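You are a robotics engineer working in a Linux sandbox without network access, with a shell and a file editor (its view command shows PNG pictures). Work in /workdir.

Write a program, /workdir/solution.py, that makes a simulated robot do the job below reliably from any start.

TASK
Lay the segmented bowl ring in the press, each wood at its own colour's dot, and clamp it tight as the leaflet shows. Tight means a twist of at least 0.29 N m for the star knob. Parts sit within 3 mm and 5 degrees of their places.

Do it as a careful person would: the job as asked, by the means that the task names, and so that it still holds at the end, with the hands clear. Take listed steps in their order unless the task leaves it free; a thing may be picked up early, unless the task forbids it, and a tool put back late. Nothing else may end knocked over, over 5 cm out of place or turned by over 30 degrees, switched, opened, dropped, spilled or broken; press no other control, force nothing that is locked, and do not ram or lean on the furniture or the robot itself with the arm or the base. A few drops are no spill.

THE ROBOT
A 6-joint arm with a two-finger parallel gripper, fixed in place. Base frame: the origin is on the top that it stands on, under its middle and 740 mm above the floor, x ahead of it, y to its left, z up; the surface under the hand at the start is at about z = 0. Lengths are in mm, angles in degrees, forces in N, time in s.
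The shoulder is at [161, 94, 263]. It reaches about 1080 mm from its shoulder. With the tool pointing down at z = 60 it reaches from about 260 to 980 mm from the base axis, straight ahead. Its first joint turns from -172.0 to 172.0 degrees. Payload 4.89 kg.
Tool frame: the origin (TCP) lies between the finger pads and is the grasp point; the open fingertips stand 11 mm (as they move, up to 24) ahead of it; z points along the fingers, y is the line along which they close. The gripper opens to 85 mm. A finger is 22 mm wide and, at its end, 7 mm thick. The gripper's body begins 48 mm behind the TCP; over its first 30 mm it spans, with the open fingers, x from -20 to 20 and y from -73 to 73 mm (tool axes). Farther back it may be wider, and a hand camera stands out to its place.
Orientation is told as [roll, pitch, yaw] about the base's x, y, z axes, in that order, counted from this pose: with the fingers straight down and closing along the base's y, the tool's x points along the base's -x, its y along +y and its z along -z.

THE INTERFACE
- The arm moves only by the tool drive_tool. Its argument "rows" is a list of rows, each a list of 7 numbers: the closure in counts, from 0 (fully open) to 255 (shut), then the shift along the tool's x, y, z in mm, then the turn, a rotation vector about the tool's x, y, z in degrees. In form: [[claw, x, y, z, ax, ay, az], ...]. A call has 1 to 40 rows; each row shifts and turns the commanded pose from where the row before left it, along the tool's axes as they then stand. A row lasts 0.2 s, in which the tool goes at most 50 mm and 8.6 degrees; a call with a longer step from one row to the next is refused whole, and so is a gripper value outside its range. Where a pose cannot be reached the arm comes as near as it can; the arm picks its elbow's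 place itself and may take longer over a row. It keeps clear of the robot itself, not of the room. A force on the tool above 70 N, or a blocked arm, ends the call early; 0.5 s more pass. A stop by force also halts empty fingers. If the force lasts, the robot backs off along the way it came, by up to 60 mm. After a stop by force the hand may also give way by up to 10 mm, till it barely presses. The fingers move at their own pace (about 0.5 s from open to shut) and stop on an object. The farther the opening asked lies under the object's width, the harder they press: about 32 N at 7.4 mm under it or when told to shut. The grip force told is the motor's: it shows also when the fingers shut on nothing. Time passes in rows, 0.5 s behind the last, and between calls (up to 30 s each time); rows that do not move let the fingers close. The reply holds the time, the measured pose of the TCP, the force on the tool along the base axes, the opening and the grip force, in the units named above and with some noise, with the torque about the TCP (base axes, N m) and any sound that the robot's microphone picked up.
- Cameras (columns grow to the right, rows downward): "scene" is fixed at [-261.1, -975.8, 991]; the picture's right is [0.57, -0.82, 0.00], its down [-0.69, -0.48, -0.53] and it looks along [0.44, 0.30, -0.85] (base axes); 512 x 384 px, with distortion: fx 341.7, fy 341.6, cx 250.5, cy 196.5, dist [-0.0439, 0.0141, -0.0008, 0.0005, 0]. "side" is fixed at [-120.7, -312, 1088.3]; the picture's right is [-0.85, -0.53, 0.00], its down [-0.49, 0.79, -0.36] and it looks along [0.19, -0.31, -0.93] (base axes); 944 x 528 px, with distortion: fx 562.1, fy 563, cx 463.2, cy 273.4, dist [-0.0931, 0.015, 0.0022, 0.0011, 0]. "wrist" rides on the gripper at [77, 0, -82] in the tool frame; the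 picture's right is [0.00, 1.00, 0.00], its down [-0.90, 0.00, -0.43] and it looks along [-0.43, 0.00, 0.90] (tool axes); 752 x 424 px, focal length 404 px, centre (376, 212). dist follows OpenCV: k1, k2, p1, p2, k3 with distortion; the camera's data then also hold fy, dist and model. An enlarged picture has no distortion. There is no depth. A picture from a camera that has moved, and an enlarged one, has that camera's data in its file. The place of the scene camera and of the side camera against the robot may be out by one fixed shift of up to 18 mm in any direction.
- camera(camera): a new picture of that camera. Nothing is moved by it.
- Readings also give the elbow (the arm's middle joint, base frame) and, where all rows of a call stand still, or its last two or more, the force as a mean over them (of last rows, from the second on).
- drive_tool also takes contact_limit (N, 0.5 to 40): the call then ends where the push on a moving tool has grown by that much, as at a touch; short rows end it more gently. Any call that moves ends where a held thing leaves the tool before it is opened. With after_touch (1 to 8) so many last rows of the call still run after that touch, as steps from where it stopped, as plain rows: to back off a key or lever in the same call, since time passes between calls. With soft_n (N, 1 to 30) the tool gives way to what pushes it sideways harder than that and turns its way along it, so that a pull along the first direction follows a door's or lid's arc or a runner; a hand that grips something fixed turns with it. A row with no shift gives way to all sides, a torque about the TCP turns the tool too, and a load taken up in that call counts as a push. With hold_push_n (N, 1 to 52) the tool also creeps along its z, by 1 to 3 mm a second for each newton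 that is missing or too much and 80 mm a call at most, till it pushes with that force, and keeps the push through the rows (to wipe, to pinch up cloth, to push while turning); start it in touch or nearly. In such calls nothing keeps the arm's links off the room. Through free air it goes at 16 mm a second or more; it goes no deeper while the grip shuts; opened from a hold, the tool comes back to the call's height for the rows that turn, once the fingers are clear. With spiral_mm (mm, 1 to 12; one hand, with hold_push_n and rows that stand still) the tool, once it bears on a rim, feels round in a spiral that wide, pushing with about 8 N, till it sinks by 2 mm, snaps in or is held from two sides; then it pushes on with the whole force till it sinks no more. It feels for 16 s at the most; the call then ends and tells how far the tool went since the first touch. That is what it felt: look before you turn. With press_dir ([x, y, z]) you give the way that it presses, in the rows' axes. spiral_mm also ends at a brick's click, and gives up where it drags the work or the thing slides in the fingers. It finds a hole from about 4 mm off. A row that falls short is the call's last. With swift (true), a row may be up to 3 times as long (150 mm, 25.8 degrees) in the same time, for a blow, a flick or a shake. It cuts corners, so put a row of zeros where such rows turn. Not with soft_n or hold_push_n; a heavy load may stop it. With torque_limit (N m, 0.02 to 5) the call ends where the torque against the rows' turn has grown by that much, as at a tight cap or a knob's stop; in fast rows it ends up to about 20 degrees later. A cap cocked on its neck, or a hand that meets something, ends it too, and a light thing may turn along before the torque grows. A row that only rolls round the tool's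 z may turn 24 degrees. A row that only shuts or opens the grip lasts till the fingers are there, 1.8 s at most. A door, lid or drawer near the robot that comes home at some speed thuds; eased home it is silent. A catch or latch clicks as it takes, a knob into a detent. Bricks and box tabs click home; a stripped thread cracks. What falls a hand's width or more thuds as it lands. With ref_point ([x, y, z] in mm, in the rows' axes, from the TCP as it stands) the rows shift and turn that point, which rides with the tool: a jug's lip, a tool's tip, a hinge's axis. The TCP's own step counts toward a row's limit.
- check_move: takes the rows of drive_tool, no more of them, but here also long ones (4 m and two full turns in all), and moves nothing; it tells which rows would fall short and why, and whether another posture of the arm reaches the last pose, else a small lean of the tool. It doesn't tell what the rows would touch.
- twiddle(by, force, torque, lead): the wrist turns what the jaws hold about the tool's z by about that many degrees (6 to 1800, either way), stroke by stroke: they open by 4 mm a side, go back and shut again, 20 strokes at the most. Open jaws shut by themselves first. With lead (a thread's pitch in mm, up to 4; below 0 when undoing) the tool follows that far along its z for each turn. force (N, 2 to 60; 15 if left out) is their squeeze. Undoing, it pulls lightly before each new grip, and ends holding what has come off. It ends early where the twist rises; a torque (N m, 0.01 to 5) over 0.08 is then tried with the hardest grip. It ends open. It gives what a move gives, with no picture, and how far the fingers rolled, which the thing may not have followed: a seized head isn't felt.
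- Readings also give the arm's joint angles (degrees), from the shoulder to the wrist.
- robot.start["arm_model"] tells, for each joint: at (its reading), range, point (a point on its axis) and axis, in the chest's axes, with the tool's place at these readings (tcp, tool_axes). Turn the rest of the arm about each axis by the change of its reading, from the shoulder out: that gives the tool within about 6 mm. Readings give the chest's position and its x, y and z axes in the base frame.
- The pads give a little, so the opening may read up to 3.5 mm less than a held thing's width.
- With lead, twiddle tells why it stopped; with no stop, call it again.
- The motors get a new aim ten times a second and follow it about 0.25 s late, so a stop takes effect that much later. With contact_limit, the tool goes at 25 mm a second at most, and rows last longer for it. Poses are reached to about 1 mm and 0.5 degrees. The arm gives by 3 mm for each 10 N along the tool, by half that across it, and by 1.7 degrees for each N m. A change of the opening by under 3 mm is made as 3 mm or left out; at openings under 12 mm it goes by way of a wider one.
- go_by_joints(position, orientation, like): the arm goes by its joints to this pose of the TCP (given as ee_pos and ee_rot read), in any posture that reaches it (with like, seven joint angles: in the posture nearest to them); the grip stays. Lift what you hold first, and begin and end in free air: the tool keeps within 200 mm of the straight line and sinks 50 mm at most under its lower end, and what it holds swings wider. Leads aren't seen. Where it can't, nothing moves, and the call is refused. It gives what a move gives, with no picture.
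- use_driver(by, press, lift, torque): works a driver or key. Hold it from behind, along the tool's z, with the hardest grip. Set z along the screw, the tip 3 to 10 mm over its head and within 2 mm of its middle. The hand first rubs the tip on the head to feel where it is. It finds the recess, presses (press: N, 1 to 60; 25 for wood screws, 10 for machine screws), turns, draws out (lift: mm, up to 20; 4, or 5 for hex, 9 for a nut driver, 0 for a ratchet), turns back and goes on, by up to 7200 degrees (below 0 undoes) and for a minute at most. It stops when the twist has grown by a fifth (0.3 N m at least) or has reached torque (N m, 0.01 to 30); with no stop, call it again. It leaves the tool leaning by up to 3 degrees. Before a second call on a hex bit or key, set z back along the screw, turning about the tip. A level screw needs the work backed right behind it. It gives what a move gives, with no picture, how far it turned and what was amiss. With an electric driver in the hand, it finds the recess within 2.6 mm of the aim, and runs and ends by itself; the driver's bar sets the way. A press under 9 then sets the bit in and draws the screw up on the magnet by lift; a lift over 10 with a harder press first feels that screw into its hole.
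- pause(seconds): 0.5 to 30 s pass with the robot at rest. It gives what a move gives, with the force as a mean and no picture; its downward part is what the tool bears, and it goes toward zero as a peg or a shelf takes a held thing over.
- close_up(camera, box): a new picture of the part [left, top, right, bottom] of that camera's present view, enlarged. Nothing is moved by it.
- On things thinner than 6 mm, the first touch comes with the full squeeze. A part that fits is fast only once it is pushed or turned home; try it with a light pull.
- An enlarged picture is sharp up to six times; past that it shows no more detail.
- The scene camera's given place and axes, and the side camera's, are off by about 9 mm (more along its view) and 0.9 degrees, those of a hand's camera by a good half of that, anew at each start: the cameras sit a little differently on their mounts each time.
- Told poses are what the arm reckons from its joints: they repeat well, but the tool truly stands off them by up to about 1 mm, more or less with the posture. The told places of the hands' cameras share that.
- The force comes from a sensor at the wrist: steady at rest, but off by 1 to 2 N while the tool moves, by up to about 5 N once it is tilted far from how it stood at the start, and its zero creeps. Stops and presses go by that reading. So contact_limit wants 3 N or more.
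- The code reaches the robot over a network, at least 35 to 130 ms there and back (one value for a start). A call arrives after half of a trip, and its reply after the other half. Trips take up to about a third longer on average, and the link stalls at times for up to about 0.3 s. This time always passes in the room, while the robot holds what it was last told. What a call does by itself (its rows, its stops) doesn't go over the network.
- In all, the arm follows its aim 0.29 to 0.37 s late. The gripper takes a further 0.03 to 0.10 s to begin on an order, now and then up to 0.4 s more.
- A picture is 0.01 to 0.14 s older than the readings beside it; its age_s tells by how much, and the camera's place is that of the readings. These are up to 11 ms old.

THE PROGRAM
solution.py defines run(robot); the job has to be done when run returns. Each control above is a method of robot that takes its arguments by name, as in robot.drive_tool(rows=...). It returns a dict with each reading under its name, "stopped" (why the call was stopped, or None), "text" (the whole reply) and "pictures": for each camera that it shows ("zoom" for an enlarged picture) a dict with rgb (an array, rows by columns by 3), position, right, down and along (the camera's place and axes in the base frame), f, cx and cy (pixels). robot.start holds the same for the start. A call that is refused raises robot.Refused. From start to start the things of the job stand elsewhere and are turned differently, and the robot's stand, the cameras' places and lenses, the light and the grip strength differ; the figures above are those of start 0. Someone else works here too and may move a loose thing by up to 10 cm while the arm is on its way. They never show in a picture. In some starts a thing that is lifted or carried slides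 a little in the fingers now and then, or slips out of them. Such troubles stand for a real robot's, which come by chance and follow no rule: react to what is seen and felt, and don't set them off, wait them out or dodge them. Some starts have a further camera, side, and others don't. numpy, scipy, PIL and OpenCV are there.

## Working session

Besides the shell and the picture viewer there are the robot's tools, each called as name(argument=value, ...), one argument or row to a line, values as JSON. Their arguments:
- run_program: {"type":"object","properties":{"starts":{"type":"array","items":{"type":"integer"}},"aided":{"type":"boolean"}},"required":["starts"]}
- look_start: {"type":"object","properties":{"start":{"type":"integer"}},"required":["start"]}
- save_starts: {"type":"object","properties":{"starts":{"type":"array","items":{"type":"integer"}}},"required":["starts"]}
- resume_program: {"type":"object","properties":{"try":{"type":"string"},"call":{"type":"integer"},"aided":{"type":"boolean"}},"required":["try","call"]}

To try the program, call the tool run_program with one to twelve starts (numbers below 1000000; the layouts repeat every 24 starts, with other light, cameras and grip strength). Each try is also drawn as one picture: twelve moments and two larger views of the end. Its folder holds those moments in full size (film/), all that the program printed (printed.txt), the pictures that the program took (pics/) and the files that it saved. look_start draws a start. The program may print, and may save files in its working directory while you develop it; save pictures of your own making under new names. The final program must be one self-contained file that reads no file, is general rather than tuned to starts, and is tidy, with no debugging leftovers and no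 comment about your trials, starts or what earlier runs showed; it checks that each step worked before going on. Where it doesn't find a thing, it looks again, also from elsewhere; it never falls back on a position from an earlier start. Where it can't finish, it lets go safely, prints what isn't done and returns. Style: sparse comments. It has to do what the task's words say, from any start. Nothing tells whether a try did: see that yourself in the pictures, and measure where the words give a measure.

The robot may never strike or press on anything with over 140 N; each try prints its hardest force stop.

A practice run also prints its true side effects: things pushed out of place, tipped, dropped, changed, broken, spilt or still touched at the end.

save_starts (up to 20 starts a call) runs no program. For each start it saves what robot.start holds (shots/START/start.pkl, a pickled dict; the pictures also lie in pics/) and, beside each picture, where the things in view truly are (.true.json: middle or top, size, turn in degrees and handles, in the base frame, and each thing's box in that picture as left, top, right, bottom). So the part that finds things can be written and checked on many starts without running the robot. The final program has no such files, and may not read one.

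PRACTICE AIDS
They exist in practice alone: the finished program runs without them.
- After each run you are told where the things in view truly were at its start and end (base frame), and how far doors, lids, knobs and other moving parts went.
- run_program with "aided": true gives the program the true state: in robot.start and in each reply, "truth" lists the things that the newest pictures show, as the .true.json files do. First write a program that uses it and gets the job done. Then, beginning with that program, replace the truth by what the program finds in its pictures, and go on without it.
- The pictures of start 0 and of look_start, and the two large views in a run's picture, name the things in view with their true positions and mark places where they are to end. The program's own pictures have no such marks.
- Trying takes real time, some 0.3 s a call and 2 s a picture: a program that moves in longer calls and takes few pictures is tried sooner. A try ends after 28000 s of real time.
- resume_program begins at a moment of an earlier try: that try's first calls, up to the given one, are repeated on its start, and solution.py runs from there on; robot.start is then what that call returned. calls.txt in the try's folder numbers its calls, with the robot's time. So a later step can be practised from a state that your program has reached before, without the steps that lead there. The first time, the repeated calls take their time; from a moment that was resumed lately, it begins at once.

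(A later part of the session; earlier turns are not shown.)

View /workdir/tmp/a.png

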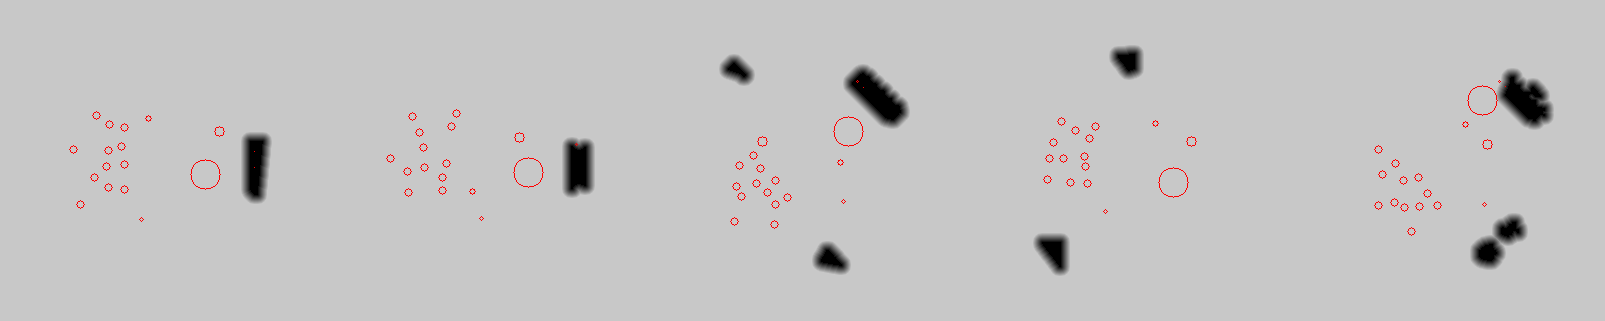

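```bash
cd /workdir; ls; ls src tmp runs; wc -l src/*.py; cat src/a_geom.py src/b_arm.py
```

```text
base.py
explore1.py
explore2.py
explore3.py
pics
runs
shots
solution.py
src
start0
tmp
runs:
003_start1
004_start1
005_start1
006_start1
007_start1
008_start24
008_start28
008_start33
008_start37
008_start41
008_start44
009_start24
010_start24
011_start24
012_start24
013_start24
014_start24
015_start24

src:
a_geom.py
b_arm.py
c_view.py
d_press.py
dev_gather.py
dev_rec.py
dev_try1.py
dev_try2.py
dev_try3.py
e_parts.py
f_room.py

tmp:
_all.py
a.png
cal.pkl
cal1.npy
cal1.py
cal2.py
geo1.py
lay.py
layouts.pkl
lib.py
m_scene_0.png
m_scene_12.png
m_side_0.png
m_side_12.png
m_side_18.png
m_side_6.png
meas.py
mont.py
sheet.py
t1.py
t10.py
t11.py
t2.py
t3.py
t4.py
t5.py
t6.py
t7.py
t8.py
t9.py
top.py
top_0.png
top_12.png
   86 src/a_geom.py
  147 src/b_arm.py
  107 src/c_view.py
  103 src/d_press.py
   50 src/dev_gather.py
   22 src/dev_rec.py
   60 src/dev_try1.py
   27 src/dev_try2.py
   17 src/dev_try3.py
  235 src/e_parts.py
  153 src/f_room.py
 1007 total
"""Lays a segmented ring in its press and clamps it. Lengths in mm, angles in degrees."""
from dataclasses import dataclass
from itertools import product

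import cv2
import numpy as np
from scipy.ndimage import map_coordinates, maximum_filter
from scipy.optimize import least_squares
from scipy.spatial.transform import Rotation

UP = np.array([0.0, 0.0, 1.0])
TOOL_DOWN = np.diag([-1.0, 1.0, -1.0])
LENS_AT = np.array([77.0, 0.0, -81.8])
LENS_AXES = np.array([[0, -0.903, -0.4297], [1, 0, 0], [0, -0.4297, 0.903]])
ARM_GIVE = 0.3

PLATE_HALF, PLATE_TOP, FENCE_TOP = 125.0, 18.0, 24.0
DOT_CIRCLE, DOT_RADIUS, SLOT_CIRCLE = 108.0, 8.7, 72.75
ROD_RADIUS, ROD_TOP, ROD_PITCH = 5.0, 101.0, 1.5
SEG_DEPTH, SEG_LONG, SEG_SHORT, SEG_HEIGHT = 24.0, 45.1, 32.2, 22.0
LEAFLET_WIDTH, LEAFLET_HEIGHT, LEAFLET_RUN, LEAFLET_DEPTH = 420.0, 265.0, 135.0, 193.0
CLUTTER_HEIGHT = 180.0


class Trouble(Exception):
    """A step that can't be finished."""


def unit(v):
    return v / np.linalg.norm(v, axis=-1, keepdims=True)


def dot(a, b):
    return np.sum(a * b, axis=-1)


def heading(angle):
    a = np.radians(angle)
    return np.stack([np.cos(a), np.sin(a), np.zeros_like(a)], -1)


def bearing(v):
    return np.degrees(np.arctan2(v[..., 1], v[..., 0]))


def wrap(angle):
    return (angle + 180.0) % 360.0 - 180.0


def turn(rotvec):
    return Rotation.from_rotvec(rotvec, degrees=True).as_matrix()


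def turn_between(a, b):
    """Rotation vector, in a's axes, that takes a to b."""
    return Rotation.from_matrix(a.T @ b).as_rotvec(degrees=True)


def at_height(p, z):
    return np.array([p[0], p[1], z], float)


def apart(a, b):
    return float(np.hypot(a[0] - b[0], a[1] - b[1]))


def tool_axes(facing, lean=0.0):
    """The camera's side faces the bearing `facing`; the fingers lean that way by `lean`."""
    out, a = heading(facing), np.radians(lean)
    x = out * np.cos(a) + UP * np.sin(a)
    z = out * np.sin(a) - UP * np.cos(a)
    return np.stack([x, np.cross(z, x), z], -1)


def backed(pose, distance):
    return pose[0] - distance * pose[1][:, 2], pose[1]


def raised(pose, distance):
    return pose[0] + distance * UP, pose[1]


def finger_reach(opening):
    return float(np.interp(opening, [0, 24, 35, 52, 68, 85], [23.7, 23.8, 23.0, 20.4, 16.5, 11.0]))


class Kinematics:
    """Closed-form model of the arm in the posture that it starts in."""

    def __init__(self, start):
        model = start["arm_model"]
        chest = np.array(start["chest position"], float)
        point, axis = np.array(model["point"]) + chest, np.array(model["axis"])
        side, flat = axis[1], lambda v: np.linalg.norm(v - (v @ axis[1]) * axis[1])
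        self.root = point[0]
        self.upper, self.fore = flat(point[3] - point[1]), flat(point[4] - point[3])
        self.offsets = (point[[1, 4, 5]] - point[0]) @ side
        self.knuckle = (point[6] - point[5]) @ axis[5] * np.sign(axis[5] @ np.cross(axis[6], side))
        self.length = (np.array(model["tcp"]) + chest - point[5]) @ axis[6]
        self.roll_limit = model["range"][6][1] - 8.0
        bend = np.radians([model["range"][3][1] - 7.0, model["range"][3][0] + 10.0])
        self.spans = np.sqrt(self.upper**2 + self.fore**2 + 2 * self.upper * self.fore * np.cos(bend))

    def plane(self, p, z):
        wrist = p - self.length * z - self.root
        radius = np.maximum(np.hypot(wrist[..., 0], wrist[..., 1]), self.offsets[2] + 1)
        out = heading(bearing(wrist) - np.degrees(np.arcsin(self.offsets[2] / radius)))
        side = np.cross(UP, out)
        return wrist, out, side, unit(np.cross(z, side))

    def roll(self, p, R):
        link = self.plane(p, R[..., 2])[3]
        return np.degrees(np.arctan2(dot(R[..., 1], link), -dot(R[..., 0], link)))

    def axes(self, p, z, roll):
        link, a = self.plane(p, z)[3], np.radians(roll)[..., None]
        x = -link * np.cos(a) - np.cross(z, link) * np.sin(a)
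        return np.stack([x, np.cross(z, x), z], -1)

    def solve(self, p, R):
        """Whether the poses are in reach, and the elbow and wrist points that go with them."""
        wrist, out, side, link = self.plane(p, R[..., 2])
        inner = wrist - self.knuckle * link
        r, h = dot(inner, out), inner[..., 2]
        span = np.hypot(r, h)
        ok = (span > self.spans[0]) & (span < self.spans[1]) & (r > 135)
        ok &= np.abs(self.roll(p, R)) < self.roll_limit
        cos = (self.upper**2 + span**2 - self.fore**2) / (2 * self.upper * np.maximum(span, 1))
        rise = (np.arctan2(h, r) + np.arccos(np.clip(cos, -1, 1)))[..., None]
        elbow = self.upper * (out * np.cos(rise) + UP * np.sin(rise)) + side * self.offsets[1]
        outer = inner + side * (self.offsets[1] - self.offsets[2])
        return ok, np.stack([elbow, outer, inner, wrist], -2) + self.root

    def line(self, start, end, step, swing):
        """Poses from start (left out) to end, with the last joint kept within its range."""
        (p0, R0), (p1, R1) = start, end
        roll0, roll1 = self.roll(p0, R0), self.roll(p1, R1)
        count = int(max(np.linalg.norm(p1 - p0) / step, abs(roll1 - roll0) / swing)) + 1
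        while True:
            t = np.linspace(0, 1, count + 1)[:, None]
            p = p0 + t * (p1 - p0)
            R = self.axes(p, unit(R0[:, 2] + t * (R1[:, 2] - R0[:, 2])), roll0 + t[:, 0] * (roll1 - roll0))
            most = np.degrees(np.arccos(np.clip(((R[:-1] * R[1:]).sum(axis=(1, 2)).min() - 1) / 2, -1, 1)))
            if most <= swing or count > 400:
                return p[1:], R[1:]
            count = max(count + 1, int(count * most / swing))

    def path(self, stops, step, swing=8.0):
        legs = [self.line(a, b, step, swing) for a, b in zip(stops, stops[1:])]
        return tuple(np.concatenate(part) for part in zip(*legs))


class Arm:
    """Moves the tool to poses in the base frame. `aim` follows the pose that the robot was last told."""

    def __init__(self, robot):
        self.robot = robot
        self.kin = Kinematics(robot.start)
        self.claw = 0
        self.mount = np.zeros(6)
        self.read(robot.start)
        self.aim = (self.p, self.R)

    def read(self, reply):
        self.p = np.array(reply["ee_pos"], float)
        self.R = Rotation.from_euler("xyz", reply["ee_rot"], degrees=True).as_matrix() @ TOOL_DOWN
        self.width = reply["grip_width"]
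        self.force = np.array(reply.get("mean force", reply["wrist_force"]), float)
        self.torque = np.array(reply["torque"], float)
        return reply

    def rows(self, poses):
        return [[self.claw, *(R0.T @ (p1 - p0)).tolist(), *turn_between(R0, R1).tolist()]
                for (p0, R0), (p1, R1) in zip([self.aim, *poses], poses)]

    def drive(self, poses, **options):
        """Runs through the poses, one a row; returns why it stopped early, if it did."""
        for first in range(0, len(poses), 40):
            batch = poses[first:first + 40]
            stopped = self.read(self.robot.drive_tool(rows=self.rows(batch), **options))["stopped"]
            self.aim = batch[-1]
            off_turn = np.linalg.norm(turn_between(self.aim[1], self.R))
            if stopped or off_turn > 3 or np.linalg.norm(self.p - self.aim[0]) > 8:
                self.aim = (self.p, self.R if off_turn > 0.7 else self.aim[1])
                return stopped or "fell short"
        return None

    def move(self, *stops, step=40.0):
        """A move through free air, where the measured pose tells what the robot aims at."""
        stopped = self.drive(list(zip(*self.kin.path([self.aim, *stops], step))))
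        shift, twist = self.p - self.aim[0], turn_between(self.aim[1], self.R)
        self.aim = (self.aim[0] + shift * (1.0 if np.linalg.norm(shift) > 1.2 else 0.4),
                    self.aim[1] @ turn(twist * (1.0 if np.linalg.norm(twist) > 0.6 else 0.3)))
        return stopped

    def settle(self, pose):
        for _ in range(3):
            if np.linalg.norm(self.p - pose[0]) > 0.7 or np.linalg.norm(turn_between(self.R, pose[1])) > 0.5:
                self.move(pose)

    def feel(self, pose, limit=6.0):
        """A slow move that ends at a touch."""
        return self.drive(list(zip(*self.kin.path([self.aim, pose], 4.0))), contact_limit=limit)

    def wiggle(self, push, width):
        """Presses down and feels round in a spiral."""
        self.drive([self.aim] * 3, hold_push_n=push, spiral_mm=width, press_dir=(self.R.T @ -UP).tolist())
        self.aim = (self.p - ARM_GIVE * max(self.force[2], 0.0) * UP, self.R)

    def reaches(self, stops):
        p, R = self.kin.path([self.aim, *stops], 90.0, 25.0)
        keep = np.unique(np.linspace(0, len(p) - 1, 40).round().astype(int))
        try:
            return "fall short" not in self.robot.check_move(rows=self.rows(list(zip(p[keep], R[keep]))))["text"]
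        except self.robot.Refused:
            return False

    def set_opening(self, opening):
        self.claw = int(round(np.interp(opening, [0, 24, 52, 85], [255, 183, 100, 0])))

    def grip(self, opening):
        self.set_opening(opening)
        self.drive([self.aim])
        return self.width

    def look(self):
        picture = self.robot.camera(camera="wrist")["pictures"]["wrist"]
        told = np.array([picture["right"], picture["down"], picture["along"]], float).T
        view = View(picture, (self.p, Rotation.from_matrix(told @ LENS_AXES.T).as_matrix()), self.width)
        view.mount(self.mount).hide_fingers()
        return view
```

```bash
cd /workdir; cat src/c_view.py src/d_press.py
```

```text
def ramp(x, low, high):
    return np.clip((x - low) / (high - low), 0, 1).astype(np.float32)


def grid(centre, half, pitch, z):
    steps = np.arange(-half, half + pitch / 2, pitch)
    x, y = np.meshgrid(centre[0] + steps, centre[1] + steps, indexing="ij")
    return np.stack([x, y, np.full_like(x, z)], -1)


def ring_mean(image, seen, pitch, inner, outer):
    """Mean of a top view over a ring round every point, and the share of the ring that is seen."""
    n = int(outer / pitch) + 1
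    r = np.hypot(*np.mgrid[-n:n + 1, -n:n + 1]) * pitch
    kernel = ((r >= inner) & (r <= outer)).astype(np.float32)
    kernel /= kernel.sum()
    seen = seen.astype(np.float32)
    share = cv2.filter2D(seen, -1, kernel, borderType=cv2.BORDER_CONSTANT)
    total = cv2.filter2D(image * seen, -1, kernel, borderType=cv2.BORDER_CONSTANT)
    return total / np.maximum(share, 1e-3), share


def peaks(score, least, spacing):
    """Indices of the local maxima above `least`, the highest first."""
    found = np.argwhere((score == maximum_filter(score, spacing)) & (score > least))
    return sorted(map(tuple, found), key=lambda i: -score[i])


class View:
    """A picture with the pose of its camera."""

    def __init__(self, picture, tool=None, opening=None):
        self.rgb = np.asarray(picture["rgb"], np.float32)
        self.focal = np.array([picture["f"], picture.get("fy", picture["f"])])
        self.centre = np.array([picture["cx"], picture["cy"]])
        self.dist = picture.get("dist")
        self.p = np.array(picture["position"], float)
        self.R = np.array([picture["right"], picture["down"], picture["along"]], float).T
        self.tool, self.opening = tool, opening
        smooth = cv2.GaussianBlur(self.rgb, (0, 0), 0.7)
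        self.log = np.log(smooth + 6.0)
        self.smooth = np.dstack([smooth, cv2.GaussianBlur(self.rgb.mean(axis=2), (0, 0), 4.0) + 12.0])
        self.open = np.ones(self.rgb.shape[:2], np.float32)
        self.woods = None

    def mount(self, error):
        p, R = self.tool
        self.p, self.R = p + R @ (LENS_AT + error[:3]), R @ LENS_AXES @ turn(error[3:])
        return self

    def hide(self, corners):
        """Masks what a convex solid with these corners covers."""
        depth = (corners - self.p) @ self.R[:, 2] - 20.0
        cuts = [a + (b - a) * da / (da - db) for a, da in zip(corners, depth) if da > 0
                for b, db in zip(corners, depth) if db <= 0]
        if depth.max() > 0:
            pixels = self.project(np.array([*corners[depth > 0], *cuts]))
            cv2.fillConvexPoly(self.open, cv2.convexHull(pixels.round().astype(np.int32)), 0.0)

    def hide_fingers(self):
        p, R = self.tool
        half, tip = self.opening / 2, finger_reach(self.opening)
        for section in (((-0.5, 1.5), (9, 1.5), (-0.5, -40), (17, -40)), ((5, -8), (15, -8), (5, -50), (30, -50)),
                        ((8, -36), (30, -36), (8, -70), (60, -70))):
            for side in (1, -1):
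                corners = [(x, side * (half + y), tip + z) for x in (-12.5, 13.5) for y, z in section]
                self.hide(p + np.array(corners) @ R.T)

    def tint(self, table):
        """Tells the woods apart by how much redder and yellower than the table they are."""
        soft = np.log(cv2.GaussianBlur(self.rgb, (0, 0), 1.0) + 6.0) - table
        red, yellow = soft[..., 0] - soft[..., 1], soft[..., 1] - soft[..., 2]
        wood = ramp(red + 0.7 * yellow + 0.12 * np.clip(soft[..., 1], -1, 0.5), 0.09, 0.19)
        padauk, dark = ramp(red, 0.38, 0.55), ramp(red - 0.5 * yellow - 0.05 * soft[..., 1], 0.05, 0.13)
        self.woods = {"padauk": padauk, "walnut": wood * dark * (1 - padauk), "maple": wood * (1 - dark)}
        self.coloured = np.maximum(wood, ramp(np.hypot(red, yellow), 0.25, 0.35))

    def project(self, points):
        q = (points - self.p) @ self.R
        q = q[..., :2] / np.maximum(q[..., 2:], 1.0)
        if self.dist is not None:
            k1, k2, p1, p2, k3 = self.dist
            x, y = np.moveaxis(np.clip(q, -1.5, 1.5), -1, 0)
            r2 = x * x + y * y
            s = 1 + r2 * (k1 + r2 * (k2 + r2 * k3))
            q = np.stack([x * s + 2 * p1 * x * y + p2 * (r2 + 2 * x * x),
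                          y * s + 2 * p2 * x * y + p1 * (r2 + 2 * y * y)], -1)
        return q * self.focal + self.centre

    def scale(self, point):
        """Pixels to the millimetre at a point."""
        return self.focal[0] / max((point - self.p) @ self.R[:, 2], 1.0)

    def at(self, image, pixels):
        """Samples an image between its pixels; outside of it the value is 0."""
        flat = np.asarray(pixels, np.float32).reshape(-1, 2)
        rows = np.pad(flat, ((0, -len(flat) % 512), (0, 0))).reshape(-1, 512, 2)
        values = cv2.remap(image, np.clip(rows, -9, 9999), None, cv2.INTER_LINEAR)
        return values.reshape(-1, *image.shape[2:])[:len(flat)].reshape(np.shape(pixels)[:-1] + image.shape[2:])

    def sample(self, image, points):
        return self.at(image, self.project(points))

    def sees(self, points):
        return self.sample(self.open, points) > 0.99


def spot_press(view):
    """Score and place of the best match for wood, blue channel, wooden fence and blue plate."""
    points = grid((0, 0), 1100, 3.0, PLATE_TOP + 3)
    seen = view.sees(points)
    warmth = view.sample(view.log[..., 0] - view.log[..., 2], points)
    rings = [ring_mean(warmth, seen, 3.0, *r) for r in ((15, 54), (66, 80), (87, 95), (101, 122))]
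    boss, channel, fence, plate = (mean for mean, _ in rings)
    score = np.minimum.reduce([(boss - channel) / 2, (boss - plate) / 2, fence - channel, fence - plate])
    score[np.minimum.reduce([share for _, share in rings]) < 0.6] = 0
    best = np.unravel_index(np.argmax(score), score.shape)
    return float(score[best]), at_height(points[best], 0)


class Press:
    """The press: its middle, its turn and the wood that each of its twelve dots asks for."""

    def __init__(self, view, centre):
        around = heading(np.arange(0, 360, 30.0))
        shifts = grid((0, 0), 6, 1.5, 0).reshape(-1, 3)
        best = -np.inf
        for yaw in np.arange(0, 30, 0.75):
            dots = centre + shifts[:, None] + DOT_CIRCLE * heading(yaw + np.arange(0, 360, 30.0)) + PLATE_TOP * UP
            rim, beside = (view.sample(view.log[..., 1], dots[:, :, None] + r * around) for r in (7.8, 11))
            score = np.median(rim - beside, axis=2).mean(axis=1)
            if score.max() > best:
                best, self.yaw, self.centre = score.max(), yaw, centre + shifts[score.argmax()]
        corners = [centre + 150 * heading(self.yaw + step + np.arange(45, 360, 90)) + PLATE_TOP * UP for step in (0, 30, 60)]
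        warmth = [np.median(view.sample(view.log[..., 0] - view.log[..., 2], c)) for c in corners]
        self.yaw += 30 * np.argmin(warmth)
        self.woods = None
        self.filled = set()

    def corners(self, margin=0.0):
        flat = self.centre + (PLATE_HALF + margin) * np.sqrt(2) * heading(self.yaw + np.arange(45, 360, 90))
        return np.r_[flat, flat + PLATE_TOP * UP]

    def bearings(self):
        return self.yaw + np.arange(0, 360, 30.0)

    def dots(self):
        return self.centre + DOT_CIRCLE * heading(self.bearings()) + PLATE_TOP * UP

    def slot(self, k):
        """Pose of a segment's middle when it lies at dot k."""
        p = self.centre + SLOT_CIRCLE * heading(self.bearings()[k])
        return at_height(p, PLATE_TOP + SEG_HEIGHT / 2), turn(self.bearings()[k] * UP)

    def find_dots(self, view, search):
        """Pixels of the dots' middles, from the outer edges of their white rims."""
        around, green = heading(np.arange(0, 360, 12.0)), view.log[..., 1]

        def rim_contrast(middles):
            rim, beside = (view.sample(green, middles[..., None, :] + r * around[::2]) for r in (7.8, 10.8))
            return np.median(np.clip(rim - beside, -1, 1), axis=-1)

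        shifts = grid((0, 0), search, 1.0, 0).reshape(-1, 1, 3)
        common = shifts[rim_contrast(self.dots() + shifts).mean(axis=1).argmax()]
        radii, found = np.arange(7.0, 11.0, 0.1), {}
        for k, middle in enumerate(self.dots() + common):
            near = grid(middle, 3, 0.5, middle[2]).reshape(-1, 3)
            middle = near[rim_contrast(near).argmax()]
            if not view.sees(middle + 11 * around).all():
                continue
            for _ in range(2):
                profile = view.sample(view.rgb[..., 1], middle + around[:, None] * radii[:, None])
                fall = cv2.GaussianBlur(-np.diff(profile, axis=1), (0, 0), 3.5, sigmaY=0.01)
                edge = radii[fall.argmax(axis=1)] + 0.05
                fit = least_squares(lambda x: edge - x[2] - around[:, :2] @ x[:2], [0, 0, DOT_RADIUS],
                                    loss="cauchy", f_scale=0.15)
                middle = middle + [*fit.x[:2], 0]
            if np.mean(np.abs(fit.fun) < 0.35) > 0.8 and abs(fit.x[2] - DOT_RADIUS) < 0.9:
                found[k] = view.project(middle)
        return found

    def calibrate(self, sightings):
        """Fits the press's pose and the hand camera's mounting error; returns that and the misfit."""
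        def misfit(x):
            self.centre, self.yaw = x[6:9], x[9]
            dots = self.dots()
            errors = [view.mount(x[:6]).project(dots[list(found)]) - list(found.values())
                      for view, found in sightings if found]
            prior = np.r_[x[:3] / 5, x[3:6] / 0.6, x[8] / 0.3] * 0.3
            return np.r_[np.concatenate(errors).ravel(), prior]

        fit = least_squares(misfit, np.r_[np.zeros(6), self.centre, self.yaw], loss="soft_l1", f_scale=0.4)
        misfit(fit.x)
        return fit.x[:6], float(np.sqrt(np.mean(fit.fun[:-7] ** 2)))

    def read_colours(self, sightings):
        patch = grid((0, 0), 3, 1.5, 0).reshape(-1, 3)
        colours = []
        for k, middle in enumerate(self.dots()):
            seen = [view.sample(view.log, middle + patch).mean(axis=0)
                    - np.median(view.sample(view.log, self.centre + FENCE_TOP * UP + 35 * heading(self.bearings())), axis=0)
                    for view, found in sightings if k in found]
            if not seen:
                return False
            colours.append(np.median(seen, axis=0))
        red, green, _ = np.array(colours).T
        self.woods = ["padauk" if r - g > 0.55 else "maple" if g > -0.5 else "walnut" for r, g in zip(red, green)]
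        return True
```

```bash
cd /workdir; cat src/e_parts.py src/f_room.py
```

```text
class Shape:
    """A rigid shape, as points along its edges with their directions and the normals of the two faces there."""

    def __init__(self, size, edges, core):
        self.size, self.core = np.array(size, float), np.array(core, float)
        self.points, self.tangents, self.faces = (np.concatenate(part) for part in zip(*edges))

    def match(self, view, p, R, blur, wood=None):
        """How well the picture shows the shape at each of the poses, from 0 to about 1."""
        rays = np.einsum("bi,bij->bj", view.p - p, R)[:, None] - self.points
        facing = (np.einsum("bni,nfi->bnf", rays, self.faces) > 0).sum(axis=2)
        used = facing.any(axis=0)
        place = lambda local: view.project(p[:, None] + local @ R.transpose(0, 2, 1))
        facing, points = facing[:, used], self.points[used]
        pixels = place(points)
        along = place(points + self.tangents[used]) - pixels
        length = np.linalg.norm(along, axis=2) + 1e-9
        across = along[..., ::-1] * [1, -1] / length[..., None]
        across *= np.sign(dot(across, place(points + self.faces[used].sum(axis=1)) - pixels))[..., None]
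        across *= max(blur * view.scale(p[0]), 0.9)
        seen = np.minimum(view.at(view.open, pixels + across), view.at(view.open, pixels - across))
        outer, inner = view.at(view.smooth, pixels + across), view.at(view.smooth, pixels - across)
        step = np.linalg.norm((outer - inner)[..., :3], axis=2) / ((outer + inner)[..., 3] / 2 + 1)
        edge = step / (step + 0.15)
        outline, crease = (facing == 1) * length, (facing == 2) * length * (0.4 if blur < 1.2 else 0.0)
        if wood is not None:
            within, beyond = view.at(view.woods[wood], pixels - across), view.at(view.woods[wood], pixels + across)
            edge = np.where(facing == 1, 0.6 * edge + 0.4 * (within - beyond), edge)
        weight = outline + crease
        score = (weight * seen * edge).sum(axis=1) / (weight * (0.75 * seen + 0.25)).sum(axis=1)
        if wood is not None:
            core = place(self.core)
            visible = view.at(view.open, core)
            score *= ((view.at(view.woods[wood], core) * visible).sum(axis=1) + 0.1) / (visible.sum(axis=1) + 0.2)
        return score


def lathe(profile, count, lobes=0.0):
    """Edges of a round body, from its profile as (radius, height) going up the outside and into the hole."""
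    angles = np.arange(count) * 360.0 / count
    out, sway = heading(angles), np.radians(6 * angles)[:, None]
    profile, edges = np.array(profile, float), []
    normals = unit(np.diff(profile, axis=0))[:, ::-1] * [1, -1]
    for (radius, height), faces in zip(profile[1:-1], zip(normals[:-1], normals[1:])):
        wave = lobes if radius > 20 else 0.0
        tangents = unit(np.cross(UP, out) * radius - out * 6 * wave * np.sin(sway))
        sideways = np.cross(tangents, UP)
        edges.append((out * (radius + wave * np.cos(sway)) + height * UP, tangents,
                      np.stack([sideways * r + UP * z for r, z in faces], 1)))
    return edges


def segment_shape():
    slant, half = (SEG_LONG - SEG_SHORT) / 2 / SEG_DEPTH, SEG_HEIGHT / 2

    def level(inset, z):
        x = SEG_DEPTH / 2 - inset
        return np.array([[sx * x, sy * ((SEG_LONG + SEG_SHORT) / 4 + sx * x * slant - inset), z]
                         for sx, sy in ((1, -1), (1, 1), (-1, 1), (-1, -1))])

    levels = [level(1, -half), level(0, 1 - half), level(0, half - 1), level(1, half)]
    walls = [unit(np.cross(np.roll(low, -1, 0) - low, high - low)) for low, high in zip(levels, levels[1:])]
    walls = [np.tile(-UP, (4, 1)), *walls, np.tile(UP, (4, 1))]
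    lines = [(ring[i - 1], ring[i], walls[k][i - 1], walls[k + 1][i - 1]) for k, ring in enumerate(levels) for i in range(4)]
    lines += [(levels[1][i], levels[2][i], walls[2][i - 1], walls[2][i]) for i in range(4)]
    edges = []
    for a, b, *faces in lines:
        count = round(np.linalg.norm(b - a) / 4.5)
        t = (np.arange(count)[:, None] + 0.5) / count
        edges.append((a + t * (b - a), np.tile(unit(b - a), (count, 1)), np.tile(faces, (count, 1, 1))))
    return Shape((SEG_DEPTH, SEG_LONG, SEG_HEIGHT), edges, list(product((-7, 7), (-12, 0, 12), (-7, 7))))


SEGMENT = segment_shape()
SHAPES = {
    "padauk": SEGMENT, "walnut": SEGMENT, "maple": SEGMENT,
    "disc": Shape((152, 152, 32), lathe([(0, -16), (76, -15.6), (76, -4.4), (0, -4)], 60)
                  + lathe([(23, 0), (23, 15.3), (22.3, 16), (6, 16), (5.4, 15)], 24),
                  55 * heading(np.arange(0, 360, 30.0)) - 4 * UP),
    "collar": Shape((34, 34, 10), lathe([(0, -5), (16, -5), (17, -4), (17, 4), (16, 5), (0, 5)], 36)
                    + lathe([(9, 5), (6.4, 5), (5.4, 4), (5.4, 0)], 14), 12 * heading(np.arange(0, 360, 45.0)) + 5 * UP),
    "knob": Shape((50, 50, 24), lathe([(0, 0), (23.4, 0), (23.4, 10), (0, 20)], 48, lobes=1.7)
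                  + lathe([(9, 12), (6.5, 12), (5.5, 11)], 12), 14 * heading(np.arange(0, 360, 45.0)) + 11 * UP),
}
WOODS = ("padauk", "walnut", "maple")
SEGMENT_RESTS = [np.eye(3), turn([0, 90, 0]), turn([0, -90, 0]), turn([-90, 0, 0]) @ turn([0, 0, -15])]


def climb(score, start, spread, blurs, count=260):
    """Cross-entropy search for the best score, which is sharpened from round to round."""
    random = np.random.default_rng(0)
    mean, cover = np.array(start, float), np.diag(np.square(spread))
    for blur in blurs:
        tries = np.vstack([mean, random.multivariate_normal(mean, cover, count)])
        best = tries[np.argsort(-score(tries, blur))[:count // 14]]
        offsets = best - best[:8].mean(axis=0)
        mean, cover = best[:8].mean(axis=0), 0.15 * cover + 1.3 * offsets.T @ offsets / len(best)
    return mean, float(score(mean[None], blurs[-1])[0])


@dataclass(eq=False)
class Part:
    """A loose part, with the pose of its middle and how well a picture showed it there."""

    kind: str
    p: np.ndarray
    R: np.ndarray
    score: float = 0.0
    scale: float = 0.0

    @property
    def shape(self):
        return SHAPES[self.kind]

    def outline(self):
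        return self.p + self.shape.points @ self.R.T

    def bottom(self):
        return self.outline()[:, 2].min()

    def radius(self):
        return self.shape.size.max() / 2

    def upright(self):
        return abs(self.R[2, 2]) > 0.995

    def match(self, view, p, R, blur):
        return self.shape.match(view, p, R, blur, self.kind if self.kind in WOODS else None)

    def refit(self, view, freedoms, blurs=(3, 2, 1.5, 1, 0.7, 0.4, 0.3), pull=0.0):
        """The best match within the freedoms, each of them a likely (shift, turn) in the base frame."""
        freedoms = np.array(freedoms, float)

        def poses(x):
            return self.p + x @ freedoms[:, 0], turn(x @ freedoms[:, 1]) @ self.R

        def score(x, blur):
            return self.match(view, *poses(x), blur) - pull * np.linalg.norm(x, axis=1)

        x, best = climb(score, np.zeros(len(freedoms)), np.ones(len(freedoms)), blurs)
        return Part(self.kind, *poses(x), best + pull * np.linalg.norm(x), view.scale(self.p))


def sliding(shift, spin):
    return [(shift * np.eye(3)[0], 0 * UP), (shift * np.eye(3)[1], 0 * UP), (0 * UP, spin * UP)]


def floating(shift, spin):
    return [(shift * axis, 0 * UP) for axis in np.eye(3)] + [(0 * UP, spin * axis) for axis in np.eye(3)]


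def fit_segment(view, wood, seed, rest, floor=0.0):
    """The best pose near the seed for a segment that rests on one of its faces."""
    height = floor - (SEGMENT.points @ rest.T)[:, 2].min()
    seed = view.p + (seed - view.p) * (height - view.p[2]) / (seed[2] - view.p[2])
    yaws, places = np.arange(0, 360, 15.0), grid(seed, 5, 5, height).reshape(-1, 3)
    p, R = np.repeat(places, len(yaws), 0), np.tile(turn(yaws[:, None] * UP) @ rest, (len(places), 1, 1))
    scores = SEGMENT.match(view, p, R, 4.0, wood).reshape(len(places), -1)
    by_yaw = scores.max(axis=0)
    tops = [k for k in np.argsort(-by_yaw) if by_yaw[k] >= max(by_yaw[k - 1], by_yaw[(k + 1) % len(yaws)])]
    starts = [Part(wood, places[scores[:, k].argmax()], R[k]) for k in tops[:3] if by_yaw[k] > 0.6 * by_yaw.max()]
    fits = [part.refit(view, sliding(2.5, 7), (3, 2, 1.5, 1)) for part in starts]
    return max(fits, key=lambda part: part.score).refit(view, sliding(0.5, 1.5), (0.7, 0.4, 0.3))


def segment_seeds(view, middle, half):
    points = grid(middle, half, 2.5, SEG_HEIGHT / 2)
    seen = view.sees(points)
    for wood in WOODS:
        image = view.sample(view.woods[wood], points) * seen
        around = ring_mean(image, seen, 2.5, 38, 48)[0]
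        score = cv2.GaussianBlur(image, (0, 0), 3.2) - 0.8 * around
        yield from ((wood, points[i]) for i in peaks(score, 0.42, 11))


def round_seeds(view, kind, middle, half):
    """Places where the edges of a top view run round the part's rim and its hole."""
    radius, z, pitch = {"disc": (76, 12, 2.5), "collar": (17, 10, 1.25), "knob": (23, 21, 1.5)}[kind]
    points = grid(middle, half, pitch, z)
    top = cv2.GaussianBlur(view.sample(view.log, points), (0, 0), 0.8)
    seen = cv2.erode(view.sees(points).astype(np.float32), np.ones((5, 5)))
    slope = (cv2.Sobel(top, -1, 0, 1) + 1j * cv2.Sobel(top, -1, 1, 0)) / 8
    lines = seen * (slope**2).sum(axis=2) / ((np.abs(slope) ** 2).sum(axis=2) + 0.002)
    score = 0.0
    for r, width, weight in ((radius, 2.5 if kind == "knob" else pitch, 1.0), (5.5, pitch, 0.5 * (kind != "disc"))):
        n = int(r / pitch) + 4
        offset = (np.arange(-n, n + 1)[:, None] + 1j * np.arange(-n, n + 1)) * pitch + 1e-6
        ring = np.abs(np.abs(offset) - r) <= width
        kernel = ring * (offset / np.abs(offset)) ** 2 / ring.sum()
        score = score + weight * sum(cv2.filter2D(np.float32(part(lines)), -1, np.float32(part(kernel)))
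                                     for part in (np.real, np.imag))
    return [(score[i], at_height(points[i], SHAPES[kind].size[2] / 2)) for i in peaks(score, 0.2, 15)]


def fit_round(view, kind, seed):
    yaws = (0, 20, 40) if kind == "knob" else (0,)
    fits = [Part(kind, seed, turn(yaw * UP)).refit(view, sliding(2, 6 * (kind == "knob")), (2, 1.5, 1, 0.7, 0.4, 0.3))
            for yaw in yaws]
    return max(fits, key=lambda part: part.score)


def best_segment(view, wood, seed, floors=(0.0,), sure=0.6):
    """Segments stand upright unless the picture clearly shows them on another face."""
    best = max((fit_segment(view, wood, seed, SEGMENT_RESTS[0], floor) for floor in floors), key=lambda part: part.score)
    if 0.25 < best.score < sure:
        fallen = max((fit_segment(view, wood, seed, rest, floor) for rest in SEGMENT_RESTS[1:] for floor in floors),
                     key=lambda part: part.score)
        if fallen.score > best.score + 0.04:
            return fallen
    return best


def find_parts(view, kinds, middle, half):
    """The loose parts that the picture shows within a square of the table."""
    found = []

    def keep(part, least):
        if part.score > least and view.sees(part.outline()).mean() > 0.7:
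            if all(apart(part.p, other.p) > 0.9 * (other.shape.size[0] + part.shape.size[0]) / 2 for other in found):
                found.append(part)

    for kind, least in (("disc", 0.35), ("knob", 0.6), ("collar", 0.75)):
        for strength, seed in round_seeds(view, kind, middle, half)[:6] if kind in kinds else ():
            core = seed + SHAPES[kind].core
            core = core[view.sees(core)]
            if strength > least and len(core):
                wooden = view.sample(view.coloured, core).mean()
                if wooden > 0.6 if kind == "disc" else wooden < 0.5:
                    keep(fit_round(view, kind, seed), 0.45)
    for wood, seed in segment_seeds(view, middle, half):
        if wood in kinds and all(apart(seed, other.p) > other.shape.size[0] / 2 for other in found):
            keep(best_segment(view, wood, seed), 0.46)
    return found


def solid(*faces):
    """A convex solid, from (normal, point) pairs, as a fixed number of planes."""
    planes = [[*normal, -normal @ point] for normal, point in faces]
    return np.array(planes + planes[:1] * (13 - len(planes)))


def post(middle, radius, top, yaw=0.0, sides=12):
    normals = heading(yaw + np.arange(sides) * 360 / sides)
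    return solid((UP, top * UP), *((n, middle + radius * n) for n in normals))


def part_solids(part):
    if part.kind in WOODS:
        ends = [(heading(s * 105.0), np.array([SEG_DEPTH / 2, s * SEG_LONG / 2, 0])) for s in (1, -1)]
        flats = [(s * np.eye(3)[i], s * SEGMENT.size / 2) for s in (1, -1) for i in (0, 2)]
        return [solid(*((part.R @ n, part.p + part.R @ q) for n, q in ends + flats))]
    top = part.outline()[:, 2].max()
    if part.kind == "disc":
        return [post(part.p, 76, top - 20), post(part.p, 23, top)]
    return [post(part.p, part.radius(), top)]


def hand_spheres(opening):
    """Spheres (x, y, z, radius) round the fingers, the gripper and its camera, with a margin."""
    half, tip = opening / 2, finger_reach(opening)
    knee, spheres = min(half + 22, 66), []
    for side in (1, -1):
        spheres += [(x, side * (half + y), tip - back, 1.5) for x in np.linspace(-11, 11, 6)
                    for y, back in ((0, 0), (7, 0), (13, 6), (13, 20), (0, 14))]
        spheres += [(x, side * y, z, 14) for x in (-9, 9)
                    for y, z in ((half + 5, tip - 38), (knee, tip - 48), ((knee + 58) / 2, (tip - 120) / 2), (58, -72))]
    spheres += [(0, 0, z, 48) for z in range(-78, -230, -28)]
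    return np.array(spheres + [(82, 0, -92, 38), (55, 0, -112, 30)], float)


class Leaflet:
    """The leaning leaflet behind the press, found as the bright sheet at one of the plate's sides."""

    def __init__(self, views, press):
        across, up = np.linspace(-0.47, 0.47, 18) * LEAFLET_WIDTH, np.linspace(0.05, 0.7, 8)
        slope = np.array([LEAFLET_RUN, 0, LEAFLET_HEIGHT])
        rim = np.array([(0, y, 0) for y in across] + [t * slope + (0, s * LEAFLET_WIDTH / 2, 0) for s in (1, -1) for t in up])
        inward = np.array([unit(slope)] * len(across) + [(0, -s, 0) for s in (1, -1) for _ in up])
        outward = np.array([(-1, 0, 0)] * len(across) + [(0, s, 0) for s in (1, -1) for _ in up])

        def place(x):
            R = turn(x[..., 2:] * UP)
            return press.centre + x[..., :1] * R[..., 0] + x[..., 1:2] * R[..., 1], R

        def score(x, blur):
            p, R = place(x)
            within, beyond = (p[:, None] + (rim + blur * way) @ R.transpose(0, 2, 1) for way in (inward, outward))
            total = count = 0.0
            for view in views:
                seen = view.sees(within) & view.sees(beyond)
                step = view.sample(view.log[..., 2], within) - view.sample(view.log[..., 2], beyond)
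                total, count = total + (seen * np.clip(step, -0.2, 0.3)).sum(axis=1), count + seen.sum(axis=1)
            return total / (count + 2 * len(rim)) / 0.3

        tries = np.array([(a, y, press.yaw + side + yaw) for a in range(135, 300, 15) for y in range(-240, 241, 30)
                          for side in range(0, 360, 90) for yaw in (-6, 0, 6)], float)
        x, self.score = climb(score, tries[score(tries, 18).argmax()], (10, 20, 3), (14, 10, 8, 6, 4, 4, 3))
        self.p, self.R = place(x)

    def corners(self, margin):
        side = [(-margin, 0), (LEAFLET_RUN - margin, LEAFLET_HEIGHT + margin), (LEAFLET_DEPTH, LEAFLET_HEIGHT), (LEAFLET_DEPTH, 0)]
        return self.p + np.array([(x, s * (LEAFLET_WIDTH / 2 + margin), z) for x, z in side for s in (1, -1)]) @ self.R.T

    def solids(self):
        ahead, left = self.R[:, 0], self.R[:, 1]
        face = unit(UP * LEAFLET_RUN - ahead * LEAFLET_HEIGHT)
        ends = [(s * left, self.p + s * (LEAFLET_WIDTH / 2 + 6) * left) for s in (1, -1)]
        return [solid((face, self.p + 4 * face), (UP, (LEAFLET_HEIGHT + 8) * UP), *ends),
                solid((-ahead, self.p + (LEAFLET_DEPTH - 15) * ahead))]


class Room:
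    """What is known of the table: the press, the leaflet, the loose parts and other people's things."""

    def __init__(self, kin):
        self.kin = kin
        self.press = self.leaflet = self.clutter = self.area = None
        self.parts, self.stacked = [], []

    def solids(self, without):
        found = [solid((UP, 0 * UP))]
        if self.press:
            centre, yaw = self.press.centre, self.press.yaw
            found += [post(centre, PLATE_HALF, PLATE_TOP, yaw, 4), post(centre, 96, FENCE_TOP, yaw),
                      post(centre, ROD_RADIUS + 8, ROD_TOP + 2)]
            found += [s for k in self.press.filled for s in part_solids(Part(WOODS[0], *self.press.slot(k)))]
        if self.leaflet:
            found += self.leaflet.solids()
        return found + [s for part in self.parts + self.stacked if part is not without for s in part_solids(part)]

    def distance(self, points, without=None, table=True):
        """How far, at least, the points are from all that is known."""
        flat = points.reshape(-1, 3).astype(np.float32)
        least = np.full(len(flat), np.inf, np.float32)
        for planes in np.array(self.solids(without)[0 if table else 1:], np.float32):
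            least = np.minimum(least, (planes[:, :3] @ flat.T + planes[:, 3:]).max(axis=0))
        if self.clutter is not None:
            corner, pitch, gaps = self.clutter
            beside = map_coordinates(gaps, (flat[:, :2] - corner).T / pitch, order=1, mode="nearest")
            least = np.minimum(least, np.maximum(beside, flat[:, 2] - CLUTTER_HEIGHT))
        return least.reshape(points.shape[:-1])

    def clearance(self, p, R, spheres, without=None):
        """The least gap round the hand and the arm at each pose; far below zero where it is out of reach."""
        ok, joints = self.kin.solve(p, R)
        t = np.array([0, 0.25, 0.5, 0.7, 0.85, 1, 1.5, 2, 2.5, 3])
        arm = np.einsum("tj,bjk->btk", np.maximum(1 - np.abs(t[:, None] - np.arange(4)), 0), joints)
        points = np.concatenate([p[:, None] + spheres[:, :3] @ R.transpose(0, 2, 1), arm], 1)
        gaps = self.distance(points, without) - np.r_[spheres[:, 3], np.full(len(t), 64.0)]
        return np.where(ok, gaps.min(axis=1), -1000.0)

    def mask(self, view):
        view.hide(self.leaflet.corners(6))
        view.hide(self.press.corners())
        view.hide(self.press.centre + np.array([100 * heading(a) + 45 * UP for a in range(0, 360, 30)]))

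    def map_clutter(self, views):
        """Coloured things that are no part of the job; their height isn't seen, so they count as tall."""
        pitch = 5.0
        points = grid(self.press.centre, 800, pitch, 10.0)
        seen = np.array([view.sees(points) for view in views])
        coloured = np.array([view.sample(view.coloured, points) > 0.5 for view in views])
        taken = (seen & coloured).sum(axis=0) > 0.7 * seen.sum(axis=0)
        for part in self.parts:
            taken &= np.linalg.norm((points - part.p)[..., :2], axis=2) > part.radius() + 14
        taken = cv2.morphologyEx(taken.astype(np.uint8), cv2.MORPH_CLOSE, np.ones((3, 3)))
        _, labels, stats, _ = cv2.connectedComponentsWithStats(cv2.morphologyEx(taken, cv2.MORPH_OPEN, np.ones((2, 2))))
        taken = (labels > 0) & (stats[labels, cv2.CC_STAT_AREA] * pitch**2 > 2500)
        gaps = cv2.distanceTransform((~taken).astype(np.uint8), cv2.DIST_L2, 5) * pitch
        self.clutter = (points[0, 0, :2], pitch, gaps - pitch)

    def free_spots(self, part):
        """Roomy places on the table, between things that were seen to stand on it, the best first."""
        points = grid(self.press.centre, 600, 20, 5.0).reshape(-1, 3)
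        inside = np.array([cv2.pointPolygonTest(self.area, (x, y), True) for x, y, _ in points.tolist()])
        points = points[inside > part.radius() - 15]
        room = self.distance(points, part, table=False) - part.radius()
        high = self.distance(points + 110 * UP, part, table=False)
        reach = np.linalg.norm((points - self.kin.root)[:, :2], axis=1)
        cost = (np.linalg.norm(points - part.p, axis=1) + 8 * np.maximum(45 - room, 0) + 3 * np.maximum(90 - high, 0)
                + 5 * np.maximum(np.abs(reach - 590) - 190, 0))
        spots = []
        for k in np.argsort(cost):
            if room[k] > 12 and len(spots) < 5 and all(apart(points[k], spot) > 45 for spot in spots):
                spots.append(at_height(points[k], part.shape.size[2] / 2))
        return spots
```

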